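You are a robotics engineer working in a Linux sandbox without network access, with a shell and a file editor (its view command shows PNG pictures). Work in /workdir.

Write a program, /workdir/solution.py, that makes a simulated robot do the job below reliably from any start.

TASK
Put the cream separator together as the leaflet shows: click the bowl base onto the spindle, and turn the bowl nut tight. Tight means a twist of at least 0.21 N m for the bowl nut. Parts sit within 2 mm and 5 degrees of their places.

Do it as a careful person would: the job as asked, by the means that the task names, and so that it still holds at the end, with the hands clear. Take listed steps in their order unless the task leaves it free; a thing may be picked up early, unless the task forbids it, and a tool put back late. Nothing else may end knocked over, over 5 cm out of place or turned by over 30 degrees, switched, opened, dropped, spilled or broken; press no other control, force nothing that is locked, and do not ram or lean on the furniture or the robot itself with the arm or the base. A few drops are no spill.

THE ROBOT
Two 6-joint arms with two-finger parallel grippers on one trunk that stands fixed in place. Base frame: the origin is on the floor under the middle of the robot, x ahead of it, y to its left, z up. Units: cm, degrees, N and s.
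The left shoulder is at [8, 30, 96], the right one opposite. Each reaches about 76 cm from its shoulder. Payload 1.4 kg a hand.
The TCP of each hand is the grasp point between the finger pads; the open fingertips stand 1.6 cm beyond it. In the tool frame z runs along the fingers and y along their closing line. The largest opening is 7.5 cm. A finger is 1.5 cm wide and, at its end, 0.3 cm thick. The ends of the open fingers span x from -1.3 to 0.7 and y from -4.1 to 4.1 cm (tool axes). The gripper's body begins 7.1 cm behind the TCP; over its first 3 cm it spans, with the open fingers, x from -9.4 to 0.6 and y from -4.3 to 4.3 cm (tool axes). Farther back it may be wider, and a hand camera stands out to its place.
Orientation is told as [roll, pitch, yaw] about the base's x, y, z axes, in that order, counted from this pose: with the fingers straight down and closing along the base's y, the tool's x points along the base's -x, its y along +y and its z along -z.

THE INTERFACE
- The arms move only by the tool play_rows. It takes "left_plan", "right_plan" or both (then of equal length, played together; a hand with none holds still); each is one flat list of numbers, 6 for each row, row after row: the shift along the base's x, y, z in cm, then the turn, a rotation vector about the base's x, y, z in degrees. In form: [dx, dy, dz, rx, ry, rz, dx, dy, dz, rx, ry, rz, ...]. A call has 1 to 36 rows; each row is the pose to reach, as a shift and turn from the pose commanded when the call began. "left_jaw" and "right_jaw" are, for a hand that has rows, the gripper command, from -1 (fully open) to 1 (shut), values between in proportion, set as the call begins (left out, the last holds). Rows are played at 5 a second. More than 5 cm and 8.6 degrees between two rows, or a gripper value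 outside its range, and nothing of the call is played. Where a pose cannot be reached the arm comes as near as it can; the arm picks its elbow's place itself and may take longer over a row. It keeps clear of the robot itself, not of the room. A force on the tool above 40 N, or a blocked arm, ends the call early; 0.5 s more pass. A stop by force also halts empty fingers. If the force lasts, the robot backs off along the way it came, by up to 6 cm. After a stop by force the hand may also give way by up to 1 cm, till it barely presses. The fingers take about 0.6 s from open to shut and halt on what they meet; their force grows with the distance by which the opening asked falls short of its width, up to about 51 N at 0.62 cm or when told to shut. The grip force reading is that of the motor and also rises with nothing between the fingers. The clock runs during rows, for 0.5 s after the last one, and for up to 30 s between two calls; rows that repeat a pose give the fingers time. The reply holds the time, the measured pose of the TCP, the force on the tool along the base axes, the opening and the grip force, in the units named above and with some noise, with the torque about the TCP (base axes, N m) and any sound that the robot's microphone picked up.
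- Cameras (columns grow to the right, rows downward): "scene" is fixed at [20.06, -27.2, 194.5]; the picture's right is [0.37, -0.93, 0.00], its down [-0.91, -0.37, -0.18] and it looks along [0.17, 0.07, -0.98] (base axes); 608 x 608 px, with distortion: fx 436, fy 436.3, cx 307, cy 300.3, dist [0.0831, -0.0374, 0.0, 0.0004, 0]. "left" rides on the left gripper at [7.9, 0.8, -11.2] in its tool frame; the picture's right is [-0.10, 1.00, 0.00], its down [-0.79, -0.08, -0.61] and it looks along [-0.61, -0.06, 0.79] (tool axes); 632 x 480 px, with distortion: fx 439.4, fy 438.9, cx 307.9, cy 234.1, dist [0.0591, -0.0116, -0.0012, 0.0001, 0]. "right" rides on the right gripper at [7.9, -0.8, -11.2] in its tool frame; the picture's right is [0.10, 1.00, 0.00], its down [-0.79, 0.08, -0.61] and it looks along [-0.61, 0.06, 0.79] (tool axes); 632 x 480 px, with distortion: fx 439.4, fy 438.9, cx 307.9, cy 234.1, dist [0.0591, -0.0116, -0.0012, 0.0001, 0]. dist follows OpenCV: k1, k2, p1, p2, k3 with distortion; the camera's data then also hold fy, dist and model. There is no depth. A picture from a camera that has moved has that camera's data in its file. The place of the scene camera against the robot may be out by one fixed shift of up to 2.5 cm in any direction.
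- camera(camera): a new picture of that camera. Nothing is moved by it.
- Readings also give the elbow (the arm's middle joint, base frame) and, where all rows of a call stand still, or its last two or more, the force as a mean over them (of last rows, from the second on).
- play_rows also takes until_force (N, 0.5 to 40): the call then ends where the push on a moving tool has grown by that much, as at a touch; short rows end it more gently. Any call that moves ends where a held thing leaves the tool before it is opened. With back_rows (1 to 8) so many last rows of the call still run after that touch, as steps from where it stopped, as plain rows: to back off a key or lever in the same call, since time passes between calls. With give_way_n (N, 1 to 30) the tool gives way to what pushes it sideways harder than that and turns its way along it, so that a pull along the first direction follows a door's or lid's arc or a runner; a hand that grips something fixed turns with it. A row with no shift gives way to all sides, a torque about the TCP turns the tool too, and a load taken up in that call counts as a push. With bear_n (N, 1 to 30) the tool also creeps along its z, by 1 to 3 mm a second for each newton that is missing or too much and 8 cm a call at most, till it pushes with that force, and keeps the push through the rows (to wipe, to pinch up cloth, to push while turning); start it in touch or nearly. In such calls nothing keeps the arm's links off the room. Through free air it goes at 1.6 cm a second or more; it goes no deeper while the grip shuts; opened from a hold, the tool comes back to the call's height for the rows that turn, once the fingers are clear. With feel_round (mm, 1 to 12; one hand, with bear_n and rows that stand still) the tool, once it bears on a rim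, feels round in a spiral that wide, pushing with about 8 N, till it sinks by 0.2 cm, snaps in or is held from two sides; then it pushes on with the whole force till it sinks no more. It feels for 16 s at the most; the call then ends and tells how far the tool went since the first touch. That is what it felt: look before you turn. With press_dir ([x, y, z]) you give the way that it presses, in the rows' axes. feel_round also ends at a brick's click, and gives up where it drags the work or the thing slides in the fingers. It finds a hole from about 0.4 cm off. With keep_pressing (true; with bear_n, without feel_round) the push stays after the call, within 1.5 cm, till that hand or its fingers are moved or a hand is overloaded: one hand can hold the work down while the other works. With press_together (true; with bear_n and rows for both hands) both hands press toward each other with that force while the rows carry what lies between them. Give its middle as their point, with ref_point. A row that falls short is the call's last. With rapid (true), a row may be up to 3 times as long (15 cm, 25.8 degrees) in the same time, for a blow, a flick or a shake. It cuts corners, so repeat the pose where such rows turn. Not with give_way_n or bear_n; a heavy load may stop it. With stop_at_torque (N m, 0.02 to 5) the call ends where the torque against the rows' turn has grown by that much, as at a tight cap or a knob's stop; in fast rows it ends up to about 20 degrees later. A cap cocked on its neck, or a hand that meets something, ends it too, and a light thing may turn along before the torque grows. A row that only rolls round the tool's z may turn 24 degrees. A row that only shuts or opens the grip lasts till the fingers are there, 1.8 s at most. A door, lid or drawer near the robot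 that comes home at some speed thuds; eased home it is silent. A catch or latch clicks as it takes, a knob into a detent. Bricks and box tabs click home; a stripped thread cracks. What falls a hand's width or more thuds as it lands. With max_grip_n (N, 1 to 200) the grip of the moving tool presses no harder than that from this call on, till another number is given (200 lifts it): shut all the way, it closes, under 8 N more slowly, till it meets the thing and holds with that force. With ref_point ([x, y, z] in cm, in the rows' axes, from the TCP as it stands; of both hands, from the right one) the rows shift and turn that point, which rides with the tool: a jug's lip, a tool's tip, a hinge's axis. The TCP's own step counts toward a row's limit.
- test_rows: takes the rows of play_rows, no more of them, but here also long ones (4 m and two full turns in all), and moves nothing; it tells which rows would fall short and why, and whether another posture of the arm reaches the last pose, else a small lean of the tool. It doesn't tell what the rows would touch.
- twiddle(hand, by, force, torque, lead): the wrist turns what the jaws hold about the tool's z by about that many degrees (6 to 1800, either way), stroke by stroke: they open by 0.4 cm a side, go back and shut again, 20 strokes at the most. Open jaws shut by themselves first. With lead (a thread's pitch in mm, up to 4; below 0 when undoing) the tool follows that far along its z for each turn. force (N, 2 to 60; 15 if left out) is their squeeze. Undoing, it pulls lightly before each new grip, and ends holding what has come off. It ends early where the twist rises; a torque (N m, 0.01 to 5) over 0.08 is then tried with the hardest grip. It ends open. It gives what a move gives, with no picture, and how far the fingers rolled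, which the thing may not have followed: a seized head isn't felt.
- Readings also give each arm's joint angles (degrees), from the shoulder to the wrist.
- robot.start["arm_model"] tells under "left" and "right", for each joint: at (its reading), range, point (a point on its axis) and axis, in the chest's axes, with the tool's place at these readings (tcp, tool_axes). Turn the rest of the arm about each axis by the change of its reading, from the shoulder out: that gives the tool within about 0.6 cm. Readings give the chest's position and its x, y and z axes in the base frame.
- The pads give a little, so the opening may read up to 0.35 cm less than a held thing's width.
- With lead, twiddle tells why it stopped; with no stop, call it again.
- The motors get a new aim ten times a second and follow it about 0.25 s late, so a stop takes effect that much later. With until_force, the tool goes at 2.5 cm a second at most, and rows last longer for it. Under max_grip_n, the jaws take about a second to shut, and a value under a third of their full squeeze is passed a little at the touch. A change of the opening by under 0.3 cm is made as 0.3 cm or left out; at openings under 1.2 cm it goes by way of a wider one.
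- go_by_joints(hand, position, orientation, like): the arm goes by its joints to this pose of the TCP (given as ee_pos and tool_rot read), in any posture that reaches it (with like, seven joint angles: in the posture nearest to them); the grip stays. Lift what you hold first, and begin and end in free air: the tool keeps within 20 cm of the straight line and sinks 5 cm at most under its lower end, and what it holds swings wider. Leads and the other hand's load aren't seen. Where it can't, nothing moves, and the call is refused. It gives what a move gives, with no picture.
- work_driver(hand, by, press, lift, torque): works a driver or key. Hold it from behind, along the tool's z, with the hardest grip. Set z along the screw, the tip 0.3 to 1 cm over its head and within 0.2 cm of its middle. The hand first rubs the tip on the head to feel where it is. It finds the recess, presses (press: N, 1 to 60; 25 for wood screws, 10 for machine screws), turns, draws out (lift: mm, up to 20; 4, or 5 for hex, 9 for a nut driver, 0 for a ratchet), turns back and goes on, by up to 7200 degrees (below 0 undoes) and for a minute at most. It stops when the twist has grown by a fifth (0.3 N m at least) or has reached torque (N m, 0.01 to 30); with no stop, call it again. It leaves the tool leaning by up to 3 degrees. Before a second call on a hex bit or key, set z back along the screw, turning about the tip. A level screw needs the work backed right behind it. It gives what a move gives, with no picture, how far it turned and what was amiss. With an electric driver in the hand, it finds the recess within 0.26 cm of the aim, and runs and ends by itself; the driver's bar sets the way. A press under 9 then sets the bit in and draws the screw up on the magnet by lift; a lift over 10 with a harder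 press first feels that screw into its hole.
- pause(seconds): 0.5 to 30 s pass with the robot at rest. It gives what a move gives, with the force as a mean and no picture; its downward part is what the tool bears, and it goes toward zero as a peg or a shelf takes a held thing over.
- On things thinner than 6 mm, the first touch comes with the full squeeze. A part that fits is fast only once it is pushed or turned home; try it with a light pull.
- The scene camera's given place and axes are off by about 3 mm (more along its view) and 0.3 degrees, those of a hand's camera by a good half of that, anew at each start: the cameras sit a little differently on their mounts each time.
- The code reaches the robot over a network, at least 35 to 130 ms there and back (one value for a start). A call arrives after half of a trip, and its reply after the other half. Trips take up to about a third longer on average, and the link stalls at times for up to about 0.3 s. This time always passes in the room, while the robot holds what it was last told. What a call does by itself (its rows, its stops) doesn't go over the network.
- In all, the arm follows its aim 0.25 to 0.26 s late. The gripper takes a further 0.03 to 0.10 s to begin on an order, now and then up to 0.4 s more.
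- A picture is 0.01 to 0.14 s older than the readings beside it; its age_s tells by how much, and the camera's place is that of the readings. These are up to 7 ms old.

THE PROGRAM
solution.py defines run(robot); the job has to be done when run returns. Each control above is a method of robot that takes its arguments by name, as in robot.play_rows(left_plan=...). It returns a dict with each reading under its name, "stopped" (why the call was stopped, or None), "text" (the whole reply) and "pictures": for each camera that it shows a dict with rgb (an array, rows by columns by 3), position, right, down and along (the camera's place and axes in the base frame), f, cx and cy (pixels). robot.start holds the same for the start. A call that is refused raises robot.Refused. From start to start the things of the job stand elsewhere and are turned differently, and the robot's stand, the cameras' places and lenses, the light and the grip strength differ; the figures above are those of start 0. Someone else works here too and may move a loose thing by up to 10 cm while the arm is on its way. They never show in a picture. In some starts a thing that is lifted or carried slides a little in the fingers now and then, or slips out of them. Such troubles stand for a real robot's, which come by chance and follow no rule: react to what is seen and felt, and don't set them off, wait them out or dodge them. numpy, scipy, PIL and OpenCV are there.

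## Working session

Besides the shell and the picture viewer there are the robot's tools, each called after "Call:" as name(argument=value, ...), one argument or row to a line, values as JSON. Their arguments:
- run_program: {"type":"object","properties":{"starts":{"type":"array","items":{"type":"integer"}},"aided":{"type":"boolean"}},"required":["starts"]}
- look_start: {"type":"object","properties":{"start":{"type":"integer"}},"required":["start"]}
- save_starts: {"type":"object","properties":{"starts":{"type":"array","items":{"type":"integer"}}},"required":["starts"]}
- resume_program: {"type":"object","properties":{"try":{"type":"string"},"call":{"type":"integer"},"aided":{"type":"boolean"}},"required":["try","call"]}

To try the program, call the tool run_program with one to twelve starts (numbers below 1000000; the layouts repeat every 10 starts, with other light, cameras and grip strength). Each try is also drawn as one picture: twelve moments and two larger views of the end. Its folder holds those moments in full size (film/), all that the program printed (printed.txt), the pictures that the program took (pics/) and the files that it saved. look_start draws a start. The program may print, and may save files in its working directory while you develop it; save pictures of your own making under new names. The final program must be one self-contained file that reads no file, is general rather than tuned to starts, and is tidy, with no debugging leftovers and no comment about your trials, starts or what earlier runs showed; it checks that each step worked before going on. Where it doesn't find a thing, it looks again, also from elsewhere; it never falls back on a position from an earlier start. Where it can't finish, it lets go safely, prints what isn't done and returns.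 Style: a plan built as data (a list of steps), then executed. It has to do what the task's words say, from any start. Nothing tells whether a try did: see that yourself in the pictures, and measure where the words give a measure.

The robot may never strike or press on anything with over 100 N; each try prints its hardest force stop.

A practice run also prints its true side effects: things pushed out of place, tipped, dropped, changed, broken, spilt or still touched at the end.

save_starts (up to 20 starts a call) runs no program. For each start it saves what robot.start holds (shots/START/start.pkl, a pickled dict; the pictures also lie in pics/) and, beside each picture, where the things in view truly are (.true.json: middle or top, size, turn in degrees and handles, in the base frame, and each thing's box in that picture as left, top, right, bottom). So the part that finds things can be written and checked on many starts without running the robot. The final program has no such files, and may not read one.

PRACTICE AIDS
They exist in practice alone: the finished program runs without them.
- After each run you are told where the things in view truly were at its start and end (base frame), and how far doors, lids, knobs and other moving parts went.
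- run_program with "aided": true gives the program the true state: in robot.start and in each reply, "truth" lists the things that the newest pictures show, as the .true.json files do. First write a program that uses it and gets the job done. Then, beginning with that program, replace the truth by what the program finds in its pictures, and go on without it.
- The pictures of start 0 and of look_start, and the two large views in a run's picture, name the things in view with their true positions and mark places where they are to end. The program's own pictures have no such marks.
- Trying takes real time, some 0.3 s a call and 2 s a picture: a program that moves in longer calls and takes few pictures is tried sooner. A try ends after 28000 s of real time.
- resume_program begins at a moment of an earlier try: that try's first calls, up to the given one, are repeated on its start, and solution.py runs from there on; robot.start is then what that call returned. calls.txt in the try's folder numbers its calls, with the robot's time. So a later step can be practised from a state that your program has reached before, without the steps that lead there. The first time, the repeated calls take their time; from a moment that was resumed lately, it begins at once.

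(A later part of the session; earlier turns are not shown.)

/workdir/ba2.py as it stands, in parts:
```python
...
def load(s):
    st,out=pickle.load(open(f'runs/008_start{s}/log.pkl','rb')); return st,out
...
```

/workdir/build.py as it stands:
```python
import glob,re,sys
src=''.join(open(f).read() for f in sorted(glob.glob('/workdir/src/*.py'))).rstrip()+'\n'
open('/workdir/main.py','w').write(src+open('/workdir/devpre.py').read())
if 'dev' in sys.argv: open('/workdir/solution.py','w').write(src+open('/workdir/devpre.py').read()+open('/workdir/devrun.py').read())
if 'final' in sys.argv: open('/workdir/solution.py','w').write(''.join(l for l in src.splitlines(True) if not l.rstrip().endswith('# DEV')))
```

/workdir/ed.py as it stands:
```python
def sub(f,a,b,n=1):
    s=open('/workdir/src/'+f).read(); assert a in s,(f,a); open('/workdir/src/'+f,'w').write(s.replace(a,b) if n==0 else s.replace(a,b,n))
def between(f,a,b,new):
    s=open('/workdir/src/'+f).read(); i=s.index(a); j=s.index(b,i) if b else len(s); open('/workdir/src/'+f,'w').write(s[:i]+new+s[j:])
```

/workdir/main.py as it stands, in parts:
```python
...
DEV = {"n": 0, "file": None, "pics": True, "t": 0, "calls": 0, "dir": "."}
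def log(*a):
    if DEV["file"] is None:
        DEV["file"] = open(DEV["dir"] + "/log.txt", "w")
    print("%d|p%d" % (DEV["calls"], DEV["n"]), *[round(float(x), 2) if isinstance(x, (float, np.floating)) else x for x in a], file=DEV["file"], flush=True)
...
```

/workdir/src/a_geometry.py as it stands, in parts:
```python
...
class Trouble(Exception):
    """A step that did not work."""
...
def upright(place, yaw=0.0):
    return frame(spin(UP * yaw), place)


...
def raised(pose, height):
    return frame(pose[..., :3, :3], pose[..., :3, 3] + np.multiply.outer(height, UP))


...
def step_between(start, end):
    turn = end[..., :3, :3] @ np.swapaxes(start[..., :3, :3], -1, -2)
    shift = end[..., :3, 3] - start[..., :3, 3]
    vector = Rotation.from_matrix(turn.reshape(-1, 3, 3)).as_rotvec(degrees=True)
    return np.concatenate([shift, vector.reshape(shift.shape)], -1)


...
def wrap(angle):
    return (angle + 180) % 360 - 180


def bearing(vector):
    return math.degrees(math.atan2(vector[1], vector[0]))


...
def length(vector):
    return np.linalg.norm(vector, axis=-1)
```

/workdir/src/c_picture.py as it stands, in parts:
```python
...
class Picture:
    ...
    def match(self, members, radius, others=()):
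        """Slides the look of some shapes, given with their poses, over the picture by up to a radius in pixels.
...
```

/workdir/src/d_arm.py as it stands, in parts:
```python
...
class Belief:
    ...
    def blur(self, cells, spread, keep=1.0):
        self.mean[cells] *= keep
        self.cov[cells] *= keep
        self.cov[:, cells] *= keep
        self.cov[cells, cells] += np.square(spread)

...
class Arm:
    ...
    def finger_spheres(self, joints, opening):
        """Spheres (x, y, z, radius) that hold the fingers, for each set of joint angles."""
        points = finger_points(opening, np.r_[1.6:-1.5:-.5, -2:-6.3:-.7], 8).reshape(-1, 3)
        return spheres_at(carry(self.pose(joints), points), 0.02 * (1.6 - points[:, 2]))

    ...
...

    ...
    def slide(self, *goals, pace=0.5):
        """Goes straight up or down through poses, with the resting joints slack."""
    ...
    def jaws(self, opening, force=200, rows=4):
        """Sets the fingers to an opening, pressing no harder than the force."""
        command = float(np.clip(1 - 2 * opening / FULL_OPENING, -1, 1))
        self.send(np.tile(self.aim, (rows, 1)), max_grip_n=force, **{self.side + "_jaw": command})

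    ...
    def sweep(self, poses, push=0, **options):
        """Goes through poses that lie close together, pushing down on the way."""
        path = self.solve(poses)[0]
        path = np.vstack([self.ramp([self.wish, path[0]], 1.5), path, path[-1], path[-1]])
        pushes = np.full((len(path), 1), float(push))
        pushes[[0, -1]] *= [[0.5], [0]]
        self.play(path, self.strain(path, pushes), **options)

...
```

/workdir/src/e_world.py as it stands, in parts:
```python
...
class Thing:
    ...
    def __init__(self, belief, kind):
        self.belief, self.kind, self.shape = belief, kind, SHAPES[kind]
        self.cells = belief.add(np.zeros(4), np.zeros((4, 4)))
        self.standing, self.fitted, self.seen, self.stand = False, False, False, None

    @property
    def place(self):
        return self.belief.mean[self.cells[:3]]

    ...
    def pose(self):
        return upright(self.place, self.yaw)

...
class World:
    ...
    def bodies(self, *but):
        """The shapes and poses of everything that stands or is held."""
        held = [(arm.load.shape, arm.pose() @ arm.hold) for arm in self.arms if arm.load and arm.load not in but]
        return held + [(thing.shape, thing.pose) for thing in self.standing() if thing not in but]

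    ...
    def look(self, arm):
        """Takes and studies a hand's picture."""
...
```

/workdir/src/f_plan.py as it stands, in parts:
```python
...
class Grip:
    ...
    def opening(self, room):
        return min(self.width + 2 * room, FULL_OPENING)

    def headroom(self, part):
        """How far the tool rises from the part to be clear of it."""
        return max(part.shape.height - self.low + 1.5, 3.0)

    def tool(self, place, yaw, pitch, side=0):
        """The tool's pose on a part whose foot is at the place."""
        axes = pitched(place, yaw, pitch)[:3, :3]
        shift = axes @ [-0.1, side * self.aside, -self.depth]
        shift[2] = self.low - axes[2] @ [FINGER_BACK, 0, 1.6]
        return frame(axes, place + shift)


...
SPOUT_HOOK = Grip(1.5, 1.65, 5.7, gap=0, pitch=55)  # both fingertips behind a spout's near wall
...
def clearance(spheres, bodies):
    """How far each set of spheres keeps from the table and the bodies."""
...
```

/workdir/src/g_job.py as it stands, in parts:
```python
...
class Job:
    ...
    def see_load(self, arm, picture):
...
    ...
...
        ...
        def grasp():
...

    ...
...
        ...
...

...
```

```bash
    points, radii = spheres[..., :3], spheres[..., 3]
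    gaps = points[..., 2] - TABLE
    for shape, pose in bodies:
        near = points[..., 2] - radii < pose[2, 3] + shape.height + 3
        near &= np.hypot(points[..., 0] - pose[0, 3], points[..., 1] - pose[1, 3]) - radii < shape.span + 3
        if near.any():
            gaps[near] = np.minimum(gaps[near], shape.clearance(within(pose, points[near])))
    return (gaps - radii).min(-1)


def has_room(world, part, poses):
    """Whether the part keeps clear of the others at all these poses on the table."""
    tips = spheres_at(carry(raised(poses, 0.6), part.shape.hull()), 0.0)
    return clearance(tips, world.bodies(part)).min() > 0.55


def holds(world, part, grip, pose, rise, room, leeway=15):
    """The ways to hold a part at a pose, with a rise above it free: {way: (cost, heading)}.

    A way is an arm, a pitch within the leeway, a side and, for a part that is not round, the heading.
    """
    place, yaw = pose[:3, 3], bearing(pose[:, 0])
    bodies = [(other.shape, other.pose) for other in world.standing() if other is not part] + [(part.shape, pose)]
    pitches, found = [pitch for pitch in range(20, 75, 5) if abs(pitch - grip.pitch) <= leeway], {}
    for arm in [arm for arm in world.arms if arm.distance(place) < 80]:
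        swing = 65 if part.shape.blocks else 45
        headings = [h for h in range(-180, 180, 10) if abs(wrap(yaw + h - arm.azimuth(place) - grip.swing)) < swing]
        ways = np.array(list(itertools.product(pitches, (1, -1) if grip.aside else (0,), headings)))
        tools = np.array([grip.tool(place, yaw + heading, pitch, side) for pitch, side, heading in ways])
        joints, reached = arm.reaches(np.stack([raised(tools, h) for h in (0, rise / 2, rise + 2.5)], 1))
        ways, tools, joints = (values[reached.all(1)] for values in (ways, tools, joints))
        if not len(ways):
            continue
        fingers = clearance(arm.finger_spheres(joints[:, 0], grip.opening(room)), bodies)
        body = clearance(arm.body_spheres(joints), bodies).min(1)
        for (pitch, side, heading), tool, angles, finger_gap, body_gap in zip(ways, tools, joints, fingers, body):
            swung = wrap(yaw + heading - arm.azimuth(tool[:3, 3]) - grip.swing)
            cost = (((pitch - grip.pitch) / 15) ** 2 + (swung / 30) ** 2 + 4 * max(0, 0.5 - finger_gap)
                    + max(0, 2.5 - body_gap) + (max(0, angles[:, 2].max() - 135) / 12) ** 2)
            way = (arm, pitch, side, heading if part.shape.blocks else None)
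            if finger_gap > 0.03 and body_gap > 0.4 and cost < found.get(way, (math.inf,))[0]:
                found[way] = (cost, heading)
    return found


def best_hold(world, part, grip, pose):
    """The arm, the tool's yaw and the pitch that suit best to work on a part where it is."""
    ways = holds(world, part, grip, pose, 2.5, grip.gap)
    if not ways:
        raise Trouble(f"no hand gets at the {part.kind}")
    (arm, pitch, _, _), (_, heading) = min(ways.items(), key=lambda way: way[1][0])
    return arm, bearing(pose[:, 0]) + heading, pitch


def best_leg(grip, starts, ends, site, yaw):
    """The cheapest leg between the holds at two places, or None."""
    legs = [Leg(grip, *way[:3], starts[way][1], site, yaw + ends[way][1] - starts[way][1], starts[way][0] + ends[way][0])
            for way in starts if way in ends]
    return min(legs, key=lambda leg: leg.cost, default=None)


def resting_sites(world, part):
    """Where a part can wait between two legs: empty stands of its kind, or the roomiest spots of the table."""
    if part.kind in STANDS:
        taken = [other.stand for other in world.standing()]
        empty = [stand for stand in world.standing(STANDS[part.kind][0]) if stand not in taken]
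        empty.sort(key=lambda stand: max(arm.distance(stand.place) for arm in world.arms))
        return [stand_site(stand, part.kind) for stand in empty[:3]]
    others = [(other.shape, other.pose) for other in world.standing() if other is not part]
    spots = np.array([(world.front + x, y, TABLE + 30) for x in range(2, 25, 2) for y in range(-50, 20, 2)])
    angles = np.linspace(0, 2 * math.pi, 16, False)
    disc = np.vstack([turned((part.shape.radius * share, -29.4), angles) for share in (0.5, 1)])
    gaps = np.min([shape.clearance(within(pose, spots[:, None] + disc)).min(1) for shape, pose in others], 0)
    far = np.max([arm.distance(spots) for arm in world.arms], 0)
    merit = np.where(gaps > 1.2, np.minimum(gaps, 5) - 0.5 * np.maximum(far - 56, 0), -math.inf)
    sites = []
    while len(sites) < 3 and merit.max() > -math.inf:
        spot = spots[merit.argmax()]
        sites.append(table_site(world.drive, spot))
        merit[length(spots - spot) < 7] = -math.inf
    return sites


def plan_leg(world, part, seat, leeway):
    """The next leg of a part's way to its seat: straight there, or to a resting site for another grip."""
    grip = GRIPS[part.kind]
    if grip.low < 0 and part.place[2] < TABLE + 1:
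        grip = replace(grip, low=.06, depth=.9)
    rise = grip.headroom(part)
    starts = holds(world, part, grip, part.pose, max(rise, world.lift_for(part, part.place)), grip.gap, leeway)
    ends = holds(world, part, grip, upright(seat.place + seat.drop * UP, seat.yaw), max(seat.hover - seat.drop, rise),
                 grip.slack, leeway)
    direct = best_leg(grip, starts, ends, seat, seat.yaw)
    choices = [(direct.cost, direct)] if direct else []
    for site in resting_sites(world, part) if starts else ():
        if choices and min(cost for cost, _ in choices) < 8:
            break
        for yaw in range(-180, 180, 30) if part.shape.blocks else (0,):
            pose = upright(site.place, yaw)
            if site.height or has_room(world, part, pose):
                middles = holds(world, part, grip, pose, max(site.hover, rise), grip.gap, leeway)
                first, second = best_leg(grip, starts, middles, site, yaw), best_leg(grip, middles, ends, seat, 0)
                if first and second:
                    choices.append((first.cost + second.cost + 3, first))
    log("  plan", part.kind, part.place, len(starts), len(ends), "direct", direct and round(direct.cost, 1), [round(c, 1) for c, _ in choices])  # DEV
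    return min(choices, key=lambda choice: choice[0])[1] if choices else None


def viewpoint(world, place):
    """The arm and the joints for the best clear view of a place on the table, or None."""
    ways = np.array(list(itertools.product((0, -30, 30), (0, 15, 30), (20, 25, 30, 36))))
    bodies, views = world.bodies(), []
    for arm in world.arms:
        axes = np.array([pitched(place, arm.azimuth(place) + swing, pitch)[:3, :3] for swing, pitch, _ in ways])
        ahead = arm.mount[:3, 3] + np.outer(ways[:, 2], [-0.37, 0, 0.93])
        tools = frame(axes, place - (axes @ ahead[..., None])[..., 0])
        joints, reached = arm.reaches(tools)
        free = reached & (clearance(arm.spheres(joints), bodies) > 3)
        for way, tool, angles in zip(ways[free], tools[free], joints[free]):
            hidden = not in_sight(place[None] + UP, (tool @ arm.mount)[:3, 3], bodies)[0]
            views.append((np.abs(way) @ [0.1, 0.3, 1] + 30 * hidden, arm, angles))
    return min(views, key=lambda view: view[0])[1:] if views else None


def route(world, arm, goal):
    """Joint stations from where the arm is to a goal that keep the arm and its load clear of everything."""
    def via(joints, height, reach=math.inf):
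        pose = arm.pose(joints)
        pose[2, 3] = max(pose[2, 3], height)
        out = (pose[:3, 3] - arm.chain.pivots[0]) * [1, 1, 0]
        pose[:3, 3] -= out * max(0, 1 - reach / length(out))
        return arm.chain.solve(pose @ np.linalg.inv(arm.fingers), joints, arm.flaws)[0]

    def candidates():
        yield [start, goal]
        for height in range(84, 117, 4):
            up, over = via(start, height), via(goal, height)
            yield [start, up, over, goal]
            for reach in (42, 32):
                yield [start, up, via(start, height, reach), via(goal, height, reach), over, goal]

    def shortfall(stations):
        path = np.vstack([start, arm.ramp(stations, 2.0)])
        gaps = clearance(arm.spheres(path), bodies)
        gone = np.append(0, np.cumsum(length(np.diff(arm.pose(path)[:, :3, 3], axis=0))))
        return (np.minimum(np.minimum(gaps[0] + 0.2 * gone, gaps[-1] + 0.2 * (gone[-1] - gone)), 2.5) - gaps).max()

    start, bodies, tried = arm.wish, world.bodies(arm.load), []
    for stations in candidates():
        tried.append((shortfall(stations), stations))
        if tried[-1][0] < 0.15:
            break
    lack, stations = min(tried, key=lambda attempt: attempt[0])
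    log("  route", len(tried), lack)  # DEV
    if lack > 1.5:
        raise Trouble("there is no free way for the arm")
    return stations


EOF
cat > src/g_job.py <<'EOF'
# ---------------------------------------------------------------- the job

@dataclass
class Step:
    """One part of the leaflet. Heights are those of its foot above the table."""
    kind: str
    onto: str               # the part that centres it
    seat: float
    mouth: float            # where it first has to fit
    hover: float            # where it is lined up
    within: float = 0.07    # and how closely
    yaw: float = 0          # counted from the crank
    drop: float = 0         # how far above its seat the fingers have to let it go
    held: str = None        # what is done before they do
    finish: str = None      # what brings it home after that


DISCS = 7
PLAN = [
    Step("bowl base", "drive unit", 8.24, 9.5, 10.4, held="click"),
    Step("bowl seal", "bowl base", 8.98, 10.2, 18.9, drop=1.3, finish="push_home"),
    Step("milk distributor", "bowl base", 9.92, 17.9, 18.9),
    *[Step("cone disc", "bowl base", 10.37 + .415 * i, 14.2, 18.9, .14, drop=.8) for i in range(DISCS)],
    Step("top disc", "bowl base", 10.37 + .415 * DISCS, 14.2, 18.9, .1),
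    Step("bowl hood", "bowl base", 9.5, 11.2, 18.9),
    Step("bowl nut", "bowl base", 16.7, 17.9, 19.4, drop=1.55, held="start_thread", finish="tighten"),
    Step("bowl guard", "drive unit", 7.8, 8.45, 18.8),
    Step("skim spout", "bowl guard", 12.73, 13.2, 18.8, yaw=120),
    Step("cream spout", "skim spout", 14.69, 16.0, 18.8, yaw=-120),
    Step("float chamber", "cream spout", 16.63, 17.1, 18.8),
    Step("milk float", "float chamber", 18.58, 21.13, 22.0, .1),
    Step("milk tank", "float chamber", 20.54, 21.13, 22.2),
    Step("tank stopper", "milk tank", 21.48, 23.06, 24.0),
]
WORK_AREA = ((20, -85), (86, 47))
PARKED = np.array([-70, 0, 90, 80, 90, 0.])
TCP = np.zeros(3)
TRIES = 6
SEATED = 0.18       # how far above or below its seat a part may be seen
TIGHT = 0.38        # N m as read, with room for the joints' friction


class Job:
    """Carries out the steps of the plan."""

    def __init__(self, robot):
        self.world = World(robot)
        self.way_back = None

    # Getting about

    def travel(self, arm, goal):
        for other in self.world.arms:
            if other is not arm and goal is not PARKED:
                self.park(other)
        stations = route(self.world, arm, goal)
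        legs = [arm.ramp(pair) for pair in zip(stations, stations[1:])]
        arm.play(np.vstack([np.vstack([rows, rows[-1]]) for rows in legs] + [goal]))

    def park(self, *arms):
        for arm in arms:
            if np.abs(arm.wish - PARKED).max() > 1:
                self.travel(arm, PARKED)

    def aim(self, arm, target, below, within_cm, check=None):
        """Brings the tool to the pose that target() gives, looking again till the pictures agree."""
        for attempt in range(5):
            if arm.solve(target())[1] > 0.05:
                raise Trouble("the place is out of reach")
            if not attempt or length(arm.offset(target(), arm.foot)) > 2:
                self.travel(arm, arm.run_up(target()))
            arm.settle(target(), below, within_cm if attempt else 0.3)
            self.look(arm, check)
            miss = arm.miss(arm.station(target(), below))
            log("  aim", attempt, miss)  # DEV
            if miss < within_cm * (1.3 + 0.3 * attempt):
                return
        raise Trouble("the hand does not come to rest over its place")

    # Seeing

    def survey(self):
        """Finds the parts in the scene picture, then looks them over with each hand."""
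        world = self.world
        self.park(*world.arms)
        picture = world.scene.snap()
        wanted = ["drive unit"] + [step.kind for step in PLAN]
        hits = {kind: search(picture, kind, levels_of(kind)[0], *WORK_AREA) for kind in set(wanted)}
        for kind, place in share_out(wanted, hits):
            world.enter(picture, world.add(kind), place, 3.0)
            wanted.remove(kind)
        world.study(picture, world.scene, 0.1, rough=False)
        dev_picture(world, picture)  # DEV
        world.front = min((thing.place[0] for thing in world.standing()), default=35)
        for arm in world.arms[::-1]:
            azimuths = [arm.azimuth(thing.place) for thing in world.standing() if arm.distance(thing.place) < 66] or [0]
            for i, azimuth in enumerate(np.linspace(min(azimuths) + 8, max(azimuths) - 8, 5)[::-1]):
                reach, height, pitch = ((36, 97, 0), (46, 95, 22))[i % 2]
                place = arm.chain.pivots[0] * [1, 1, 0] + turned((reach, height), math.radians(azimuth))
                self.travel(arm, arm.solve(pitched(place, azimuth, pitch))[0])
                world.look(arm)
        for thing in world.things: log(thing.kind, thing.place, thing.yaw, thing.seen)  # DEV
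        for part in [world.add(kind) for kind in wanted] + world.standing():
            if part.kind in PARTS and not part.seen:
                self.find(part)

    def find(self, part):
        """Looks for a part where it was last, then where the scene picture suggests, then all over the table."""
        world = self.world

        def places():
            if part.place.any():
                yield part.place
            self.park(*world.arms)
            picture = world.scene.snap()
            hits = [hit for level in levels_of(part.kind) for hit in search(picture, part.kind, level, *WORK_AREA)]
            for _, place in open_hits(part.kind, sorted(hits, key=lambda hit: -hit[0]), world.taken(part, {}))[:4]:
                yield place
            for y, x in itertools.product(range(-75, 40, 22), (6, 26)):
                yield np.array([world.front + x, y, TABLE])

        for place in places():
            place = np.append(place[:2], TABLE)
            view = viewpoint(world, place)
            log("FIND", part.kind, place, bool(view))  # DEV
            if view:
                self.travel(*view)
                part.standing = False
                picture, shares = world.look(view[0])
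                world.spot(picture, part, place, shares)
                if part.standing:
                    world.look(view[0])
                    return
        raise Trouble(f"the {part.kind} is not to be seen standing on the table")

    def look(self, arm, part=None):
        """Takes a picture, and makes sure of the part in the hand or of the one that it is going for."""
        picture, shares = self.world.look(arm)
        if arm.load:
            self.see_load(arm, picture)
        elif part and shares.get(part, 0) < 0.4:
            part.seen = False
            raise Trouble(f"the {part.kind} is not where it was")
        return picture

    def see_load(self, arm, picture):
        """Measures how the part lies in the hand, where it may have slid."""
        part, tool = arm.load, arm.pose()
        turn = np.kron(np.eye(2), tool[:3, :3])
        spread = turn @ np.diag(np.square([.25, .06, .25, 1.5, 5, 1.5])) @ turn.T
        pads = frame(np.eye(3), carry(tool, np.array([0.1, 0, GRIPS[part.kind].depth])))
        slides = [[0, 0, -down, *tool[:3, 1] * tilt] for down in (0, 0.8) for tilt in (0, -12, 12, -26, 26)]
        guesses = nudged(pads, np.array(slides)) @ np.linalg.inv(pads) @ tool @ arm.hold
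        pose, share = picture.best_fit(part.shape, guesses, self.world.bodies(part), pads[:3, 3], spread, 0.55)
        log("  load", share, "moved", step_between(arm.hold, np.linalg.inv(tool) @ pose), "tilt", tilt_of(pose), "opening", arm.opening)  # DEV
        if share < 0.36:
            raise Trouble(f"the {part.kind} is not to be seen in the hand")
        arm.hold = np.linalg.inv(tool) @ pose

    def inspect(self, arm, part, site):
        """Measures how a part sits at a site: its shift and turn from where it belongs."""
        leans = [(0, 0), (8, 0), (-8, 0), (0, 8), (0, -8)]
        guesses = [part.pose] + [nudged(upright(site.place, part.yaw), np.array([0, 0, height, *lean, 0]))
                                 for height in (0, .5, 1, site.mouth) for lean in leans]
        for attempt in range(3):
            picture = self.look(arm)
            pose, share = picture.best_fit(part.shape, guesses, self.world.bodies(part), part.place, SITTING, 0.6)
            miss = step_between(upright(site.place, site.yaw if part.shape.blocks else part.yaw), pose)
            log("  left", part.place - site.place, share, miss)  # DEV
            if share > 0.5 - 0.05 * attempt:
                return miss
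            arm.slide(raised(arm.pose(), 2.5))
        part.fitted = part.seen = False
        raise Trouble(f"the {part.kind} is not to be seen where it was put")

    # Handling

    def take(self, part, leg):
        """Grips a part and lifts it clear."""
        world, arm, grip = self.world, leg.arm, leg.grip
        rise = grip.headroom(part)

        def grasp():
            return grip.tool(part.place, part.yaw + leg.heading, leg.pitch, leg.side)

        arm.jaws(grip.opening(grip.gap))
        world.belief.blur(part.cells[:2], 0.15)
        expected = part.pose
        self.aim(arm, lambda: raised(grasp(), rise), rise, 0.11, part)
        if length(step_between(expected, part.pose) / [1, 1, .3, 1, 1, 8]) > 2:
            raise Trouble(f"the {part.kind} has been moved")
        arm.slide(grasp())
        if arm.offset(grasp(), TCP)[2] > 0.7:
            raise Trouble("the fingers are held up")
        arm.trim(grasp(), 0.25, 0.2)
        arm.jaws(0, 6, 9)
        arm.jaws(0, grip.force, 2)
        log("  shut", arm.offset(grasp(), TCP), arm.opening, arm.reading[arm.side + "_gripper_force"])  # DEV
        if abs(arm.opening - grip.width) > 0.5:
            arm.jaws(grip.opening(grip.gap))
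            raise Trouble(f"the fingers did not close on the {part.kind}")
        stand, lifted = part.stand, raised(grasp(), max(rise, world.lift_for(part, part.place)))
        origin = stand_site(stand, part.kind) if stand else table_site(world.drive, part.place)
        self.way_back = replace(leg, site=origin, yaw=part.yaw) if stand or part.place[2] < TABLE + 1 else leg
        arm.load, arm.hold, part.standing, part.stand = part, np.linalg.inv(arm.pose()) @ part.pose, False, None
        arm.hold[1, 3] = -leg.side * grip.aside
        arm.slide(lifted)
        if stand:
            world.jog(stand)
        self.look(arm)

    def lower(self, leg):
        """Lines the part in the hand up over its site and lowers it there."""
        arm, site = leg.arm, leg.site
        brink = site.drop or site.mouth + 0.7

        def seated(height):
            return upright(site.place + height * UP, leg.yaw) @ np.linalg.inv(arm.hold)

        for attempt in range(5):
            self.aim(arm, lambda: seated(site.hover), site.hover - site.mouth, site.within)
            lined_up = True
            if site.within < 0.1 and site.hover - brink > 1:
                arm.slide(seated(brink))
                self.look(arm)
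                log("  brink", arm.offset(seated(brink), arm.foot))  # DEV
                lined_up = abs(arm.offset(seated(brink), arm.foot)[1]) < 0.08 + 0.03 * attempt
                if lined_up:
                    arm.trim(seated(brink), 0.07, 0.25)
            if lined_up:
                arm.slide(seated(site.drop or -0.3))
                self.look(arm)
                log("  lowered", arm.offset(seated(0), arm.foot), tilt_of(arm.pose() @ arm.hold), arm.reading[arm.side + "_ft_force"])  # DEV
                if arm.offset(seated(site.drop), arm.foot)[2] < SEATED + 0.12 + site.drop / 4:
                    return
            arm.slide(seated(site.hover))
        raise Trouble(f"the {arm.load.kind} does not go down to its place")

    def let_go(self, leg):
        """Opens the fingers and rises clear of the part."""
        arm, site, part = leg.arm, leg.site, leg.arm.load
        pose = arm.pose() @ arm.hold
        arm.load = None
        part.put(site.place + UP * site.drop / 2, bearing(pose[:, 0]), [.1, .1, .1 + site.drop / 4, 2], site.anchor)
        part.stand = None if site.final or site.anchor is self.world.drive else site.anchor
        arm.jaws(leg.grip.opening(leg.grip.slack))
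        arm.slide(raised(arm.pose(), leg.grip.headroom(part)))

    def draw_near(self, part):
        """Hooks the fingertips into a spout that lies too far off for a grip, and draws it nearer."""
        if not part.shape.blocks:
            raise Trouble(f"no grip takes the {part.kind} to its place")
        arm, yaw, pitch = best_hold(self.world, part, SPOUT_HOOK, part.pose)
        ways = [np.linspace(0, turned((far, 0), math.radians(yaw + 180 + aside)), 2 * far)
                for far in (8, 6, 4, 2) for aside in (0, -20, 20)]
        ways = [way for way in ways if has_room(self.world, part, upright(part.place + way, part.yaw))]
        if not ways:
            raise Trouble(f"there is no room to draw the {part.kind} nearer")
        log("DRAW", part.place, ways[0][-1], arm.side, pitch)  # DEV
        arm.jaws(SPOUT_HOOK.width)
        self.aim(arm, lambda: raised(SPOUT_HOOK.tool(part.place, yaw, pitch), 2.5), 2.5, 0.15, part)
        hook = SPOUT_HOOK.tool(part.place, yaw, pitch)
        arm.slide(hook)
        arm.trim(hook, 0.3, 0.2)
        part.seen = False
        arm.sweep(frame(hook[:3, :3], hook[:3, 3] + np.vstack([ways[0], ways[0][-2]])))
        part.put(part.place + ways[0][-1], part.yaw, [.5, .5, .03, 10])
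        arm.slide(raised(arm.pose(), 3))

    # Bringing parts home

    def click(self, leg):
        """Presses the bowl base down till its catch is heard."""
        for force in (20, 28, 33):
            leg.arm.press(force)
            log("  press", force, step_between(upright(leg.site.place, leg.yaw), leg.arm.pose() @ leg.arm.hold), leg.arm.reading[leg.arm.side + "_ft_force"])  # DEV
            if "heard" in leg.arm.reading["text"]:
                return
        raise Trouble("the bowl base does not click onto the spindle")

    def reach_for(self, part, seat, grip, height):
        """Brings the fingers down to a part that is on its way home. Returns the arm and the tool's pose."""
        arm, yaw, pitch = best_hold(self.world, part, grip, upright(seat.place + height * UP))

        def tool():
            return grip.tool(seat.place + height * UP, yaw, pitch)

        arm.jaws(grip.opening(grip.gap))
        self.aim(arm, lambda: raised(tool(), 2.2), 1.8, 0.08)
        arm.slide(tool())
        return arm, tool()

    def push_home(self, seal, seat):
        """Pushes the seal down over the hub with both fingertips; one that lies askew is centred first."""
        arm = min(self.world.arms, key=lambda arm: length(arm.pose()[:3, 3] - seat.place))
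        miss = self.inspect(arm, seal, seat)
        for force in (22, 29, 33):
            arm.slide(raised(arm.pose(), 4))
            for swing in (-45, 45) if length(miss[3:5]) > 5 or force > 22 else ():
                arm, tool = self.reach_for(seal, seat, replace(SEAL_SQUEEZE, swing=swing), 0)
                arm.jaws(0, 6, 9)
                log("  squeezed", arm.opening)  # DEV
                arm.jaws(FULL_OPENING)
                arm.slide(raised(tool, 3))
            arm, tool = self.reach_for(seal, seat, SEAL_PUSH, 0.2)
            arm.press(force)
            arm.slide(raised(tool, 2))
            seal.put(seat.place, seal.yaw, [.1, .1, .3, 2], seat.anchor)
            miss = self.inspect(arm, seal, seat)
            if miss[2] < 0.16 and length(miss[3:5]) < 3:
                return
        raise Trouble("the bowl seal does not go home")

    def start_thread(self, leg):
        """Sets the nut on its thread and gives it a first turn under a light push."""
        arm = leg.arm
        poses = upright(leg.site.place + 0.9 * UP) @ np.array([upright(TCP, leg.yaw - turn) for turn in range(0, 51, 5)])
        poses = poses @ np.linalg.inv(arm.hold)
        arm.slide(poses[0])
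        arm.sweep(poses[np.cumprod(arm.reaches(poses)[1]) > 0], 3, stop_at_torque=0.3)

    def tighten(self, nut, seat):
        """Turns the nut down stroke by stroke. The fingers slip on it like a clutch, and grip harder till it is tight."""
        world, grip = self.world, GRIPS[nut.kind]
        height = nut.place[2] - seat.place[2]
        arm, tool = self.reach_for(nut, seat, grip, height)
        azimuth, pitch, force = arm.azimuth(seat.place), 180 - tilt_of(tool), 8

        def stroke(swings):
            return np.array([grip.tool(seat.place + height * UP, azimuth + swing, pitch) for swing in swings])

        swings = np.linspace(-50, 50, 17)
        joints, reached = arm.reaches(stroke(swings))
        swings = swings[reached & (clearance(arm.body_spheres(joints), world.bodies()) > 1)]
        for count in range(60):
            dev_state(self)  # DEV
            arm.jaws(grip.opening(grip.slack))
            arm.sweep(stroke(swings[swings > wrap(bearing(arm.pose()[:, 2]) - azimuth) - 5]))
            arm.jaws(0, force, 6)
            with suppress(Stopped):
                arm.sweep(stroke(swings[::-1]), 3, stop_at_torque=TIGHT)
            twist = arm.twist(seat.place)
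            log("  stroke", count, force, "swing", wrap(bearing(arm.pose()[:, 2]) - azimuth), "twist", twist, arm.reading[arm.side + "_torque"], arm.opening, arm.reading[arm.side + "_gripper_force"], "lag", arm.aim - arm.joints)  # DEV
            if count % 3 == 2 or twist > 0.16 or height < 0.2:
                world.belief.blur(nut.cells[2:3], 0.15)
                self.look(arm)
                sunk, height = height - (nut.place[2] - seat.place[2]), nut.place[2] - seat.place[2]
                log("  nut", height, sunk)  # DEV
                if twist > TIGHT and height < SEATED:
                    arm.jaws(grip.opening(grip.slack))
                    arm.slide(raised(arm.pose(), grip.headroom(nut)))
                    return
                if sunk < 0.02:
                    force = min(1.25 * force, 40)
        raise Trouble("the bowl nut does not come tight")

    # The steps

    def move_on(self, part, step):
        """Takes a part one leg further on its way to its seat."""
        world = self.world
        if not (part.standing and part.seen):
            self.find(part)
        seat = self.seat_of(step)
        leg = plan_leg(world, part, seat, 15) or plan_leg(world, part, seat, 50)
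        if leg is None:
            self.draw_near(part)
            return
        log("LEG", part.kind, leg.arm.side, leg.pitch, leg.side, "swing", wrap(part.yaw + leg.heading - leg.arm.azimuth(part.place)), wrap(leg.yaw + leg.heading - leg.arm.azimuth(leg.site.place)), "to", leg.site.place)  # DEV
        self.take(part, leg)
        self.lower(leg)
        if leg.site is seat and step.held:
            getattr(self, step.held)(leg)
        self.let_go(leg)
        if leg.site is seat:
            part.fitted = True
            miss = self.inspect(leg.arm, part, seat)
            limits = [.7, .7, 1.6, 20, 20, 20] if step.finish else [.3, .3, SEATED, 4, 4, 4]
            if (np.abs(miss) > limits).any():
                part.fitted = False
                part.put(seat.place + miss[:3], part.yaw, [.1, .1, .1, 2], seat.anchor)
                raise Trouble(f"the {part.kind} does not sit in its place")

    def seat_of(self, step):
        return Site(self.world.standing(step.onto)[0], step.seat, step.hover - step.seat, step.mouth - step.seat,
                    step.drop, step.within, yaw=self.world.drive.yaw + step.yaw, final=True)

    def fit(self, step):
        """Does one step of the plan."""
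        world = self.world
        loose = [thing for thing in world.things if thing.kind == step.kind and not thing.fitted]
        part = min(loose, key=lambda thing: world.arms[0].distance(thing.place))

        def attempt():
            for _ in range(4):
                if not part.fitted:
                    self.move_on(part, step)
            if not part.fitted:
                raise Trouble(f"the {part.kind} does not get to its place")
            if step.finish:
                getattr(self, step.finish)(part, self.seat_of(step))

        self.persist(attempt)

    def persist(self, attempt):
        """Tries something again and again, freeing the hands after each trouble."""
        for tries_left in reversed(range(TRIES)):
            try:
                attempt()
                return
            except Trouble as trouble:
                log("TROUBLE", trouble)  # DEV
                for arm in self.world.arms:
                    self.free(arm)
                if not tries_left:
                    raise
                print(f"Trying again, as {trouble}.")

    def free(self, arm):
        """Empties a hand and lifts it clear. A part that is still in it goes back to where it came from."""
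        world, part = self.world, arm.load
        if part and arm.opening > self.way_back.grip.width / 2 - 0.1:
            with suppress(Trouble):
                arm.slide(raised(arm.pose(), world.lift_for(part, (arm.pose() @ arm.hold)[:3, 3])))
                self.lower(self.way_back)
                self.let_go(self.way_back)
        if arm.load:
            part.put((arm.pose() @ arm.hold)[:3, 3], part.yaw, [3, 3, 3, 10])
            arm.load, part.standing = None, False
        with suppress(Trouble):
            if clearance(arm.spheres(arm.joints[None]), world.bodies())[0] < 1.5:
                arm.jaws(arm.opening + 1)
                arm.slide(raised(arm.pose(), 5))


def run(robot):
    job = Job(robot)
    undone = list(PLAN)
    try:
        job.survey()
        while undone:
            job.fit(undone[0])
            del undone[0]
    except Trouble as trouble:
        print(f"Stopped, as {trouble}. Not done: {', '.join(step.kind for step in undone)}.")
    with suppress(Trouble):
        job.park(*job.world.arms)
EOF
cat > /tmp/e2.py <<'EOF'
import sys; sys.path.insert(0,'/workdir')
from ed import *
sub('b_shapes.py','''# What a part waits on''','''PARTS = [kind for kind, shape in SHAPES.items() if shape.colour != "wood"]
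# What a part waits on''')
sub('e_world.py','other.kind in ("drive unit", *GRIPS)','other.kind in PARTS')
sub('e_world.py','''        self.things = []
''','''        self.things = []
        self.front = None       # the least x at which parts stood

    @property
    def drive(self):
        return next(thing for thing in self.things if thing.kind == "drive unit")
''')
sub('c_picture.py','''    def tones(self''','''    def best_fit(self, shape, guesses, others, pivot, spread, enough):
        """Measures a shape from the first guess and, unless that share is enough, from the others too."""
        fits = [self.measure(shape, guesses[0], others, pivot, spread)]
        if fits[0][1] < enough:
            fits += [self.measure(shape, guess, others, pivot, spread) for guess in guesses[1:]]
        return max(fits, key=lambda fit: fit[1] + 0.04 * (fit is fits[0]))

    def tones(self''')
sub('d_arm.py','''    def told(self''','''    @property
    def foot(self):
        """The point of the tool that has to be in place: the foot of its load, or else the TCP."""
        return self.hold[:3, 3] if self.load else np.zeros(3)

    def told(self''')
between('d_arm.py','    def miss(','    def slide','''    def miss(self, goal):
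        """How far the foot is from where the joints of the goal would put it; height counts less."""
        return length((carry(self.pose(), self.foot) - carry(self.pose(goal), self.foot)) * [1, 1, 0.25])

    def settle(self, pose, below, within_cm):
        """Comes to a pose from above, again and again, till the foot is truly over its place."""
        goal, start = self.station(pose, below), self.run_up(pose)
        for attempt in range(8):
            self.play(np.vstack([self.ramp([self.wish, start], 1.5), np.linspace(start, goal, 6), goal]))
            error = np.clip(goal - self.joints, -1, 1)
            log("   settle", carry(self.pose(), self.foot) - carry(self.pose(goal), self.foot), "err", error, "bias", self.bias)  # DEV
            if self.miss(goal) < within_cm * (1 + 0.12 * attempt):
                break
            self.bias += error * max(0.8 - 0.2 * attempt, 0.35)

''')
between('d_arm.py','    def offset(','            if max(abs(out)','''    def offset(self, pose):
        """How far the foot is from where the pose would have it: outward, to the left and up."""
        return (carry(self.pose(), self.foot) - carry(pose, self.foot)) @ spin(UP * self.azimuth(pose[:3, 3]))

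    def trim(self, pose, within_cm, height_cm):
        """Bobs straight up and down again till the foot is neither too far out nor too high or low."""
        for attempt in range(6):
            out, _, up = self.offset(pose)
            log("   trim", self.offset(pose), "err", self.wish - self.joints)  # DEV
''')
import re
s=open('/workdir/src/g_job.py').read()
s=s.replace(', arm.foot)',')').replace('grasp(), TCP)','grasp())')
s=s.replace('''        poses = upright(leg.site.place + 0.9 * UP) @ np.array([upright(TCP, leg.yaw - turn) for turn in range(0, 51, 5)])
''','''        poses = np.array([upright(leg.site.place + 0.9 * UP, leg.yaw - turn) for turn in range(0, 51, 5)])
''').replace('TCP = np.zeros(3)\n','')
open('/workdir/src/g_job.py','w').write(s)
EOF
python3 /tmp/e2.py; grep -n "TCP" src/g_job.py; python3 build.py dev; python3 -c "import main"
```

```text
(no output)
```

```bash
cd /workdir; cat > /tmp/e3.py <<'EOF'
import sys; sys.path.insert(0,'/workdir')
from ed import *
sub('g_job.py','''        expected = part.pose
        self.aim(arm, lambda: raised(grasp(), rise), rise, 0.11, part)
        if length(step_between(expected, part.pose) / [1, 1, .3, 1, 1, 8]) > 2:
            raise Trouble(f"the {part.kind} has been moved")
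''','''        self.aim(arm, lambda: raised(grasp(), rise), rise, 0.11, part)
''')
between('g_job.py','    def look(self','    def see_load','''    def look(self, arm, part=None):
        """Takes a picture, and makes sure of the part in the hand or of the one that it is going for."""
        expected = part and part.pose
        picture, shares = self.world.look(arm)
        if arm.load:
            self.see_load(arm, picture)
        elif part:
            part.seen = shares.get(part, 0) > 0.4
            if not part.seen or length(step_between(expected, part.pose) / [2, 2, .7, 1, 1, 15]) > 1:
                raise Trouble(f"the {part.kind} is not where it was")
        return picture

''')
sub('g_job.py','''    def aim(self, arm, target, below, within_cm, check=None):''','''    def open_hand(self, arm, opening):
        """Sets the empty fingers to an opening; higher up if they would meet something here."""
        for _ in range(3):
            swept = np.vstack([arm.finger_spheres(arm.joints, width) for width in np.linspace(arm.opening, opening, 8)])
            if clearance(swept, self.world.bodies()) < 0.4:
                arm.slide(raised(arm.pose(), 3))
        arm.jaws(opening)

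    def aim(self, arm, target, below, within_cm, part=None):''')
sub('g_job.py','self.look(arm, check)','self.look(arm, part)')
sub('g_job.py','''        arm.jaws(grip.opening(grip.gap))
        world.belief''','''        self.open_hand(arm, grip.opening(grip.gap))
        world.belief''')
sub('g_job.py','arm.jaws(SPOUT_HOOK.width)','self.open_hand(arm, SPOUT_HOOK.width)')
sub('g_job.py','''        arm.jaws(grip.opening(grip.gap))
        self.aim(arm, lambda: raised(tool()''','''        self.open_hand(arm, grip.opening(grip.gap))
        self.aim(arm, lambda: raised(tool()''')
between('g_job.py','        arm = min(self.world.arms, key=lambda arm: length','                arm, tool = self.reach_for(seal, seat, replace','''        for force in (22, 29, 33):
            for swing in (-45, 45) if length(seal.miss[3:5]) > 5 or force > 22 else ():
''')
sub('g_job.py','''            miss = self.inspect(arm, seal, seat)
            if miss[2] < 0.16 and length(miss[3:5]) < 3:''','''            self.inspect(arm, seal, seat)
            if seal.miss[2] < 0.16 and length(seal.miss[3:5]) < 3:''')
sub('g_job.py','''            miss = step_between(upright(site.place, site.yaw if part.shape.blocks else part.yaw), pose)
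            log("  left", part.place - site.place, share, miss)  # DEV
            if share > 0.5 - 0.05 * attempt:
                return miss''','''            part.miss = step_between(upright(site.place, site.yaw if part.shape.blocks else part.yaw), pose)
            log("  left", part.place - site.place, share, part.miss)  # DEV
            if share > 0.5 - 0.05 * attempt:
                return''')
sub('g_job.py','miss = self.inspect(leg.arm, part, seat)','self.inspect(leg.arm, part, seat)')
sub('g_job.py','(np.abs(miss) > limits)','(np.abs(part.miss) > limits)')
sub('g_job.py','seat.place + miss[:3]','seat.place + part.miss[:3]')
sub('e_world.py','''False, False, False, None
''','''False, False, False, None
        self.miss = np.zeros(6)     # its shift and turn from its seat, as last measured
''')
sub('g_job.py','view = viewpoint(world, place)','view = viewpoint(world, part, place)')
sub('f_plan.py','def viewpoint(world, place):\n    """The arm and the joints for the best clear view of a place on the table, or None."""','def viewpoint(world, part, place):\n    """The arm and the joints for the best view of a place on the table where a part may be, or None."""')
sub('f_plan.py','(tool @ arm.mount)[:3, 3], bodies)[0]','(tool @ arm.mount)[:3, 3], world.bodies(part))[0]')
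between('g_job.py','            with suppress(Stopped):\n                arm.sweep(stroke(swings[::-1])','        raise Trouble("the bowl nut does not come tight")','''            try:
                arm.sweep(stroke(swings[::-1]), 3, stop_at_torque=TIGHT)
                twist = arm.twist(seat.place)
            except Stopped as stop:
                twist = TIGHT if "torque" in str(stop) else 0
            log("  stroke", count, force, "swing", wrap(bearing(arm.pose()[:, 2]) - azimuth), "twist", twist, arm.twist(seat.place), arm.reading[arm.side + "_torque"], arm.opening, arm.reading[arm.side + "_gripper_force"], "lag", arm.aim - arm.joints)  # DEV
            if count % 3 == 2 or twist > 0.16 or height < 0.2:
                world.belief.blur(nut.cells[2:3], 0.15)
                self.look(arm)
                sunk, height = height - (nut.place[2] - seat.place[2]), nut.place[2] - seat.place[2]
                log("  nut", height, sunk)  # DEV
                if twist >= TIGHT:
                    break
                if sunk < 0.02:
                    force = min(1.25 * force, 40)
        arm.jaws(grip.opening(grip.slack))
        arm.slide(raised(arm.pose(), grip.headroom(nut)))
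        if twist < TIGHT or height > SEATED:
    ''')
EOF
python3 /tmp/e3.py; python3 build.py dev; for r in 021_start41 021_start42 021_start44 018; do echo $r; grep -E "look " runs/$r*/log.txt | head -10 | sed -E 's/.*\] //' | tr ' ' '\n' | grep -E '^[a-z]+[0-9]+$' | python3 -c "
import sys,re,collections
d=collections.defaultdict(list)
for l in sys.stdin:
    m=re.match(r'([a-z]+)(\d+)',l); d[m[1]].append(int(m[2]))
print(' '.join(k+':'+','.join(map(str,sorted(v)[::-1][:3])) for k,v in d.items()))"; done; grep -h "drive unit \[" runs/021*/log.txt; grep -h -A12 '"drive unit"' shots/{1,2,4}/pics/*.true.json | tr -d ' \n' | cut -c1-900
```

```text
021_start41
top:95,89,88 disc:93,92,91 unit:83,81,78 tank:67,54,54 skim:76,73,70 hold:95,94,91 crea:69,65,63 guar:100,92,91 dist:77,75,72 base:97,95,79 nut:96,81 stop:86,80 seal:92,91,82 stan:100,97,79 hood:82,81 cham:73,71,70 floa:72,70
021_start42
top:83,81,80 tank:64,63,56 disc:87,86,82 peg:73,69,68 skim:74,69,67 unit:73,69,68 crea:69,67,62 dist:71,65,64 guar:96,95,84 cham:69,64,59 seal:87,87 stan:86,86 hold:90,84 base:72,71 stop:89 nut:90 floa:62 hood:71
021_start44
top:89,87,82 disc:90,90,86 peg:90,77,76 skim:74,73,71 tank:78,68,61 unit:57,52,49 crea:76,73,71 dist:80,79,72 base:77,73,66 seal:87,84,81 stan:90,83,82 guar:98,95,94 cham:82,76,73 stop:90,87 hold:90,89 floa:77,69 nut:84 hood:74
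018
seal:45,44,42 crea:96,92,87 base:86,86,83 unit:71,70,59 skim:72,69,67
24|p11 drive unit [ 58.22 -13.32  73.99] -0.27
24|p11 drive unit [ 58.69 -12.68  74.  ] 1.15
24|p11 drive unit [ 58.36 -11.98  74.  ] -0.27
```

```bash
cd /workdir; python3 - <<'EOF'
import json,glob,pickle
for s in range(20):
    for f in sorted(glob.glob(f'shots/{s}/pics/*.true.json')):
        d=json.load(open(f))
        d=d if isinstance(d,list) else d.get('things',d)
        for t in d:
            if 'drive' in t['name'] or 'spout' in t['name'] and s<3: print(s,f[-22:-10],{k:v for k,v in t.items() if k!='box'})
EOF
```

```text
0 ics/000_left {'name': 'skim spout', 'centre': [54.8, -14.8, 75.2], 'size': [16.4, 11.0, 2.5], 'yaw': 73.0, 'tilt': 0, 'foot_top_z': [74.0, 76.5]}
0 ics/000_left {'name': 'cream spout', 'centre': [68.1, -42.8, 75.2], 'size': [15.1, 11.0, 2.5], 'yaw': -79.0, 'tilt': 0, 'foot_top_z': [74.0, 76.5]}
0 cs/000_right {'name': 'skim spout', 'centre': [54.8, -14.8, 75.2], 'size': [16.4, 11.0, 2.5], 'yaw': 73.0, 'tilt': 0, 'foot_top_z': [74.0, 76.5]}
0 cs/000_right {'name': 'cream spout', 'centre': [68.1, -42.8, 75.2], 'size': [15.1, 11.0, 2.5], 'yaw': -79.0, 'tilt': 0, 'foot_top_z': [74.0, 76.5]}
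0 cs/000_scene {'name': 'skim spout', 'centre': [54.8, -14.8, 75.2], 'size': [16.4, 11.0, 2.5], 'yaw': 73.0, 'tilt': 0, 'foot_top_z': [74.0, 76.5]}
0 cs/000_scene {'name': 'cream spout', 'centre': [68.1, -42.8, 75.2], 'size': [15.1, 11.0, 2.5], 'yaw': -79.0, 'tilt': 0, 'foot_top_z': [74.0, 76.5]}
1 ics/000_left {'name': 'skim spout', 'centre': [66.7, 3.8, 75.2], 'size': [16.4, 11.0, 2.5], 'yaw': 60.0, 'tilt': 0, 'foot_top_z': [74.0, 76.5]}
1 ics/000_left {'name': 'cream spout', 'centre': [74.5, -29.0, 75.2], 'size': [15.1, 11.0, 2.5], 'yaw': -62.0, 'tilt': 0, 'foot_top_z': [74.0, 76.5]}
1 cs/000_right {'name': 'skim spout', 'centre': [66.7, 3.8, 75.2], 'size': [16.4, 11.0, 2.5], 'yaw': 60.0, 'tilt': 0, 'foot_top_z': [74.0, 76.5]}
1 cs/000_right {'name': 'cream spout', 'centre': [74.5, -29.0, 75.2], 'size': [15.1, 11.0, 2.5], 'yaw': -62.0, 'tilt': 0, 'foot_top_z': [74.0, 76.5]}
1 cs/000_scene {'name': 'skim spout', 'centre': [66.7, 3.8, 75.2], 'size': [16.4, 11.0, 2.5], 'yaw': 60.0, 'tilt': 0, 'foot_top_z': [74.0, 76.5]}
1 cs/000_scene {'name': 'cream spout', 'centre': [74.5, -29.0, 75.2], 'size': [15.1, 11.0, 2.5], 'yaw': -62.0, 'tilt': 0, 'foot_top_z': [74.0, 76.5]}
2 ics/000_left {'name': 'skim spout', 'centre': [67.4, 6.6, 75.2], 'size': [16.4, 11.0, 2.5], 'yaw': 73.0, 'tilt': 0, 'foot_top_z': [74.0, 76.5]}
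2 ics/000_left {'name': 'cream spout', 'centre': [70.6, -29.3, 75.2], 'size': [15.1, 11.0, 2.5], 'yaw': -73.0, 'tilt': 0, 'foot_top_z': [74.0, 76.5]}
2 cs/000_right {'name': 'skim spout', 'centre': [67.4, 6.6, 75.2], 'size': [16.4, 11.0, 2.5], 'yaw': 73.0, 'tilt': 0, 'foot_top_z': [74.0, 76.5]}
2 cs/000_right {'name': 'cream spout', 'centre': [70.6, -29.3, 75.2], 'size': [15.1, 11.0, 2.5], 'yaw': -73.0, 'tilt': 0, 'foot_top_z': [74.0, 76.5]}
2 cs/000_scene {'name': 'skim spout', 'centre': [67.4, 6.6, 75.2], 'size': [16.4, 11.0, 2.5], 'yaw': 73.0, 'tilt': 0, 'foot_top_z': [74.0, 76.5]}
2 cs/000_scene {'name': 'cream spout', 'centre': [70.6, -29.3, 75.2], 'size': [15.1, 11.0, 2.5], 'yaw': -73.0, 'tilt': 0, 'foot_top_z': [74.0, 76.5]}
```

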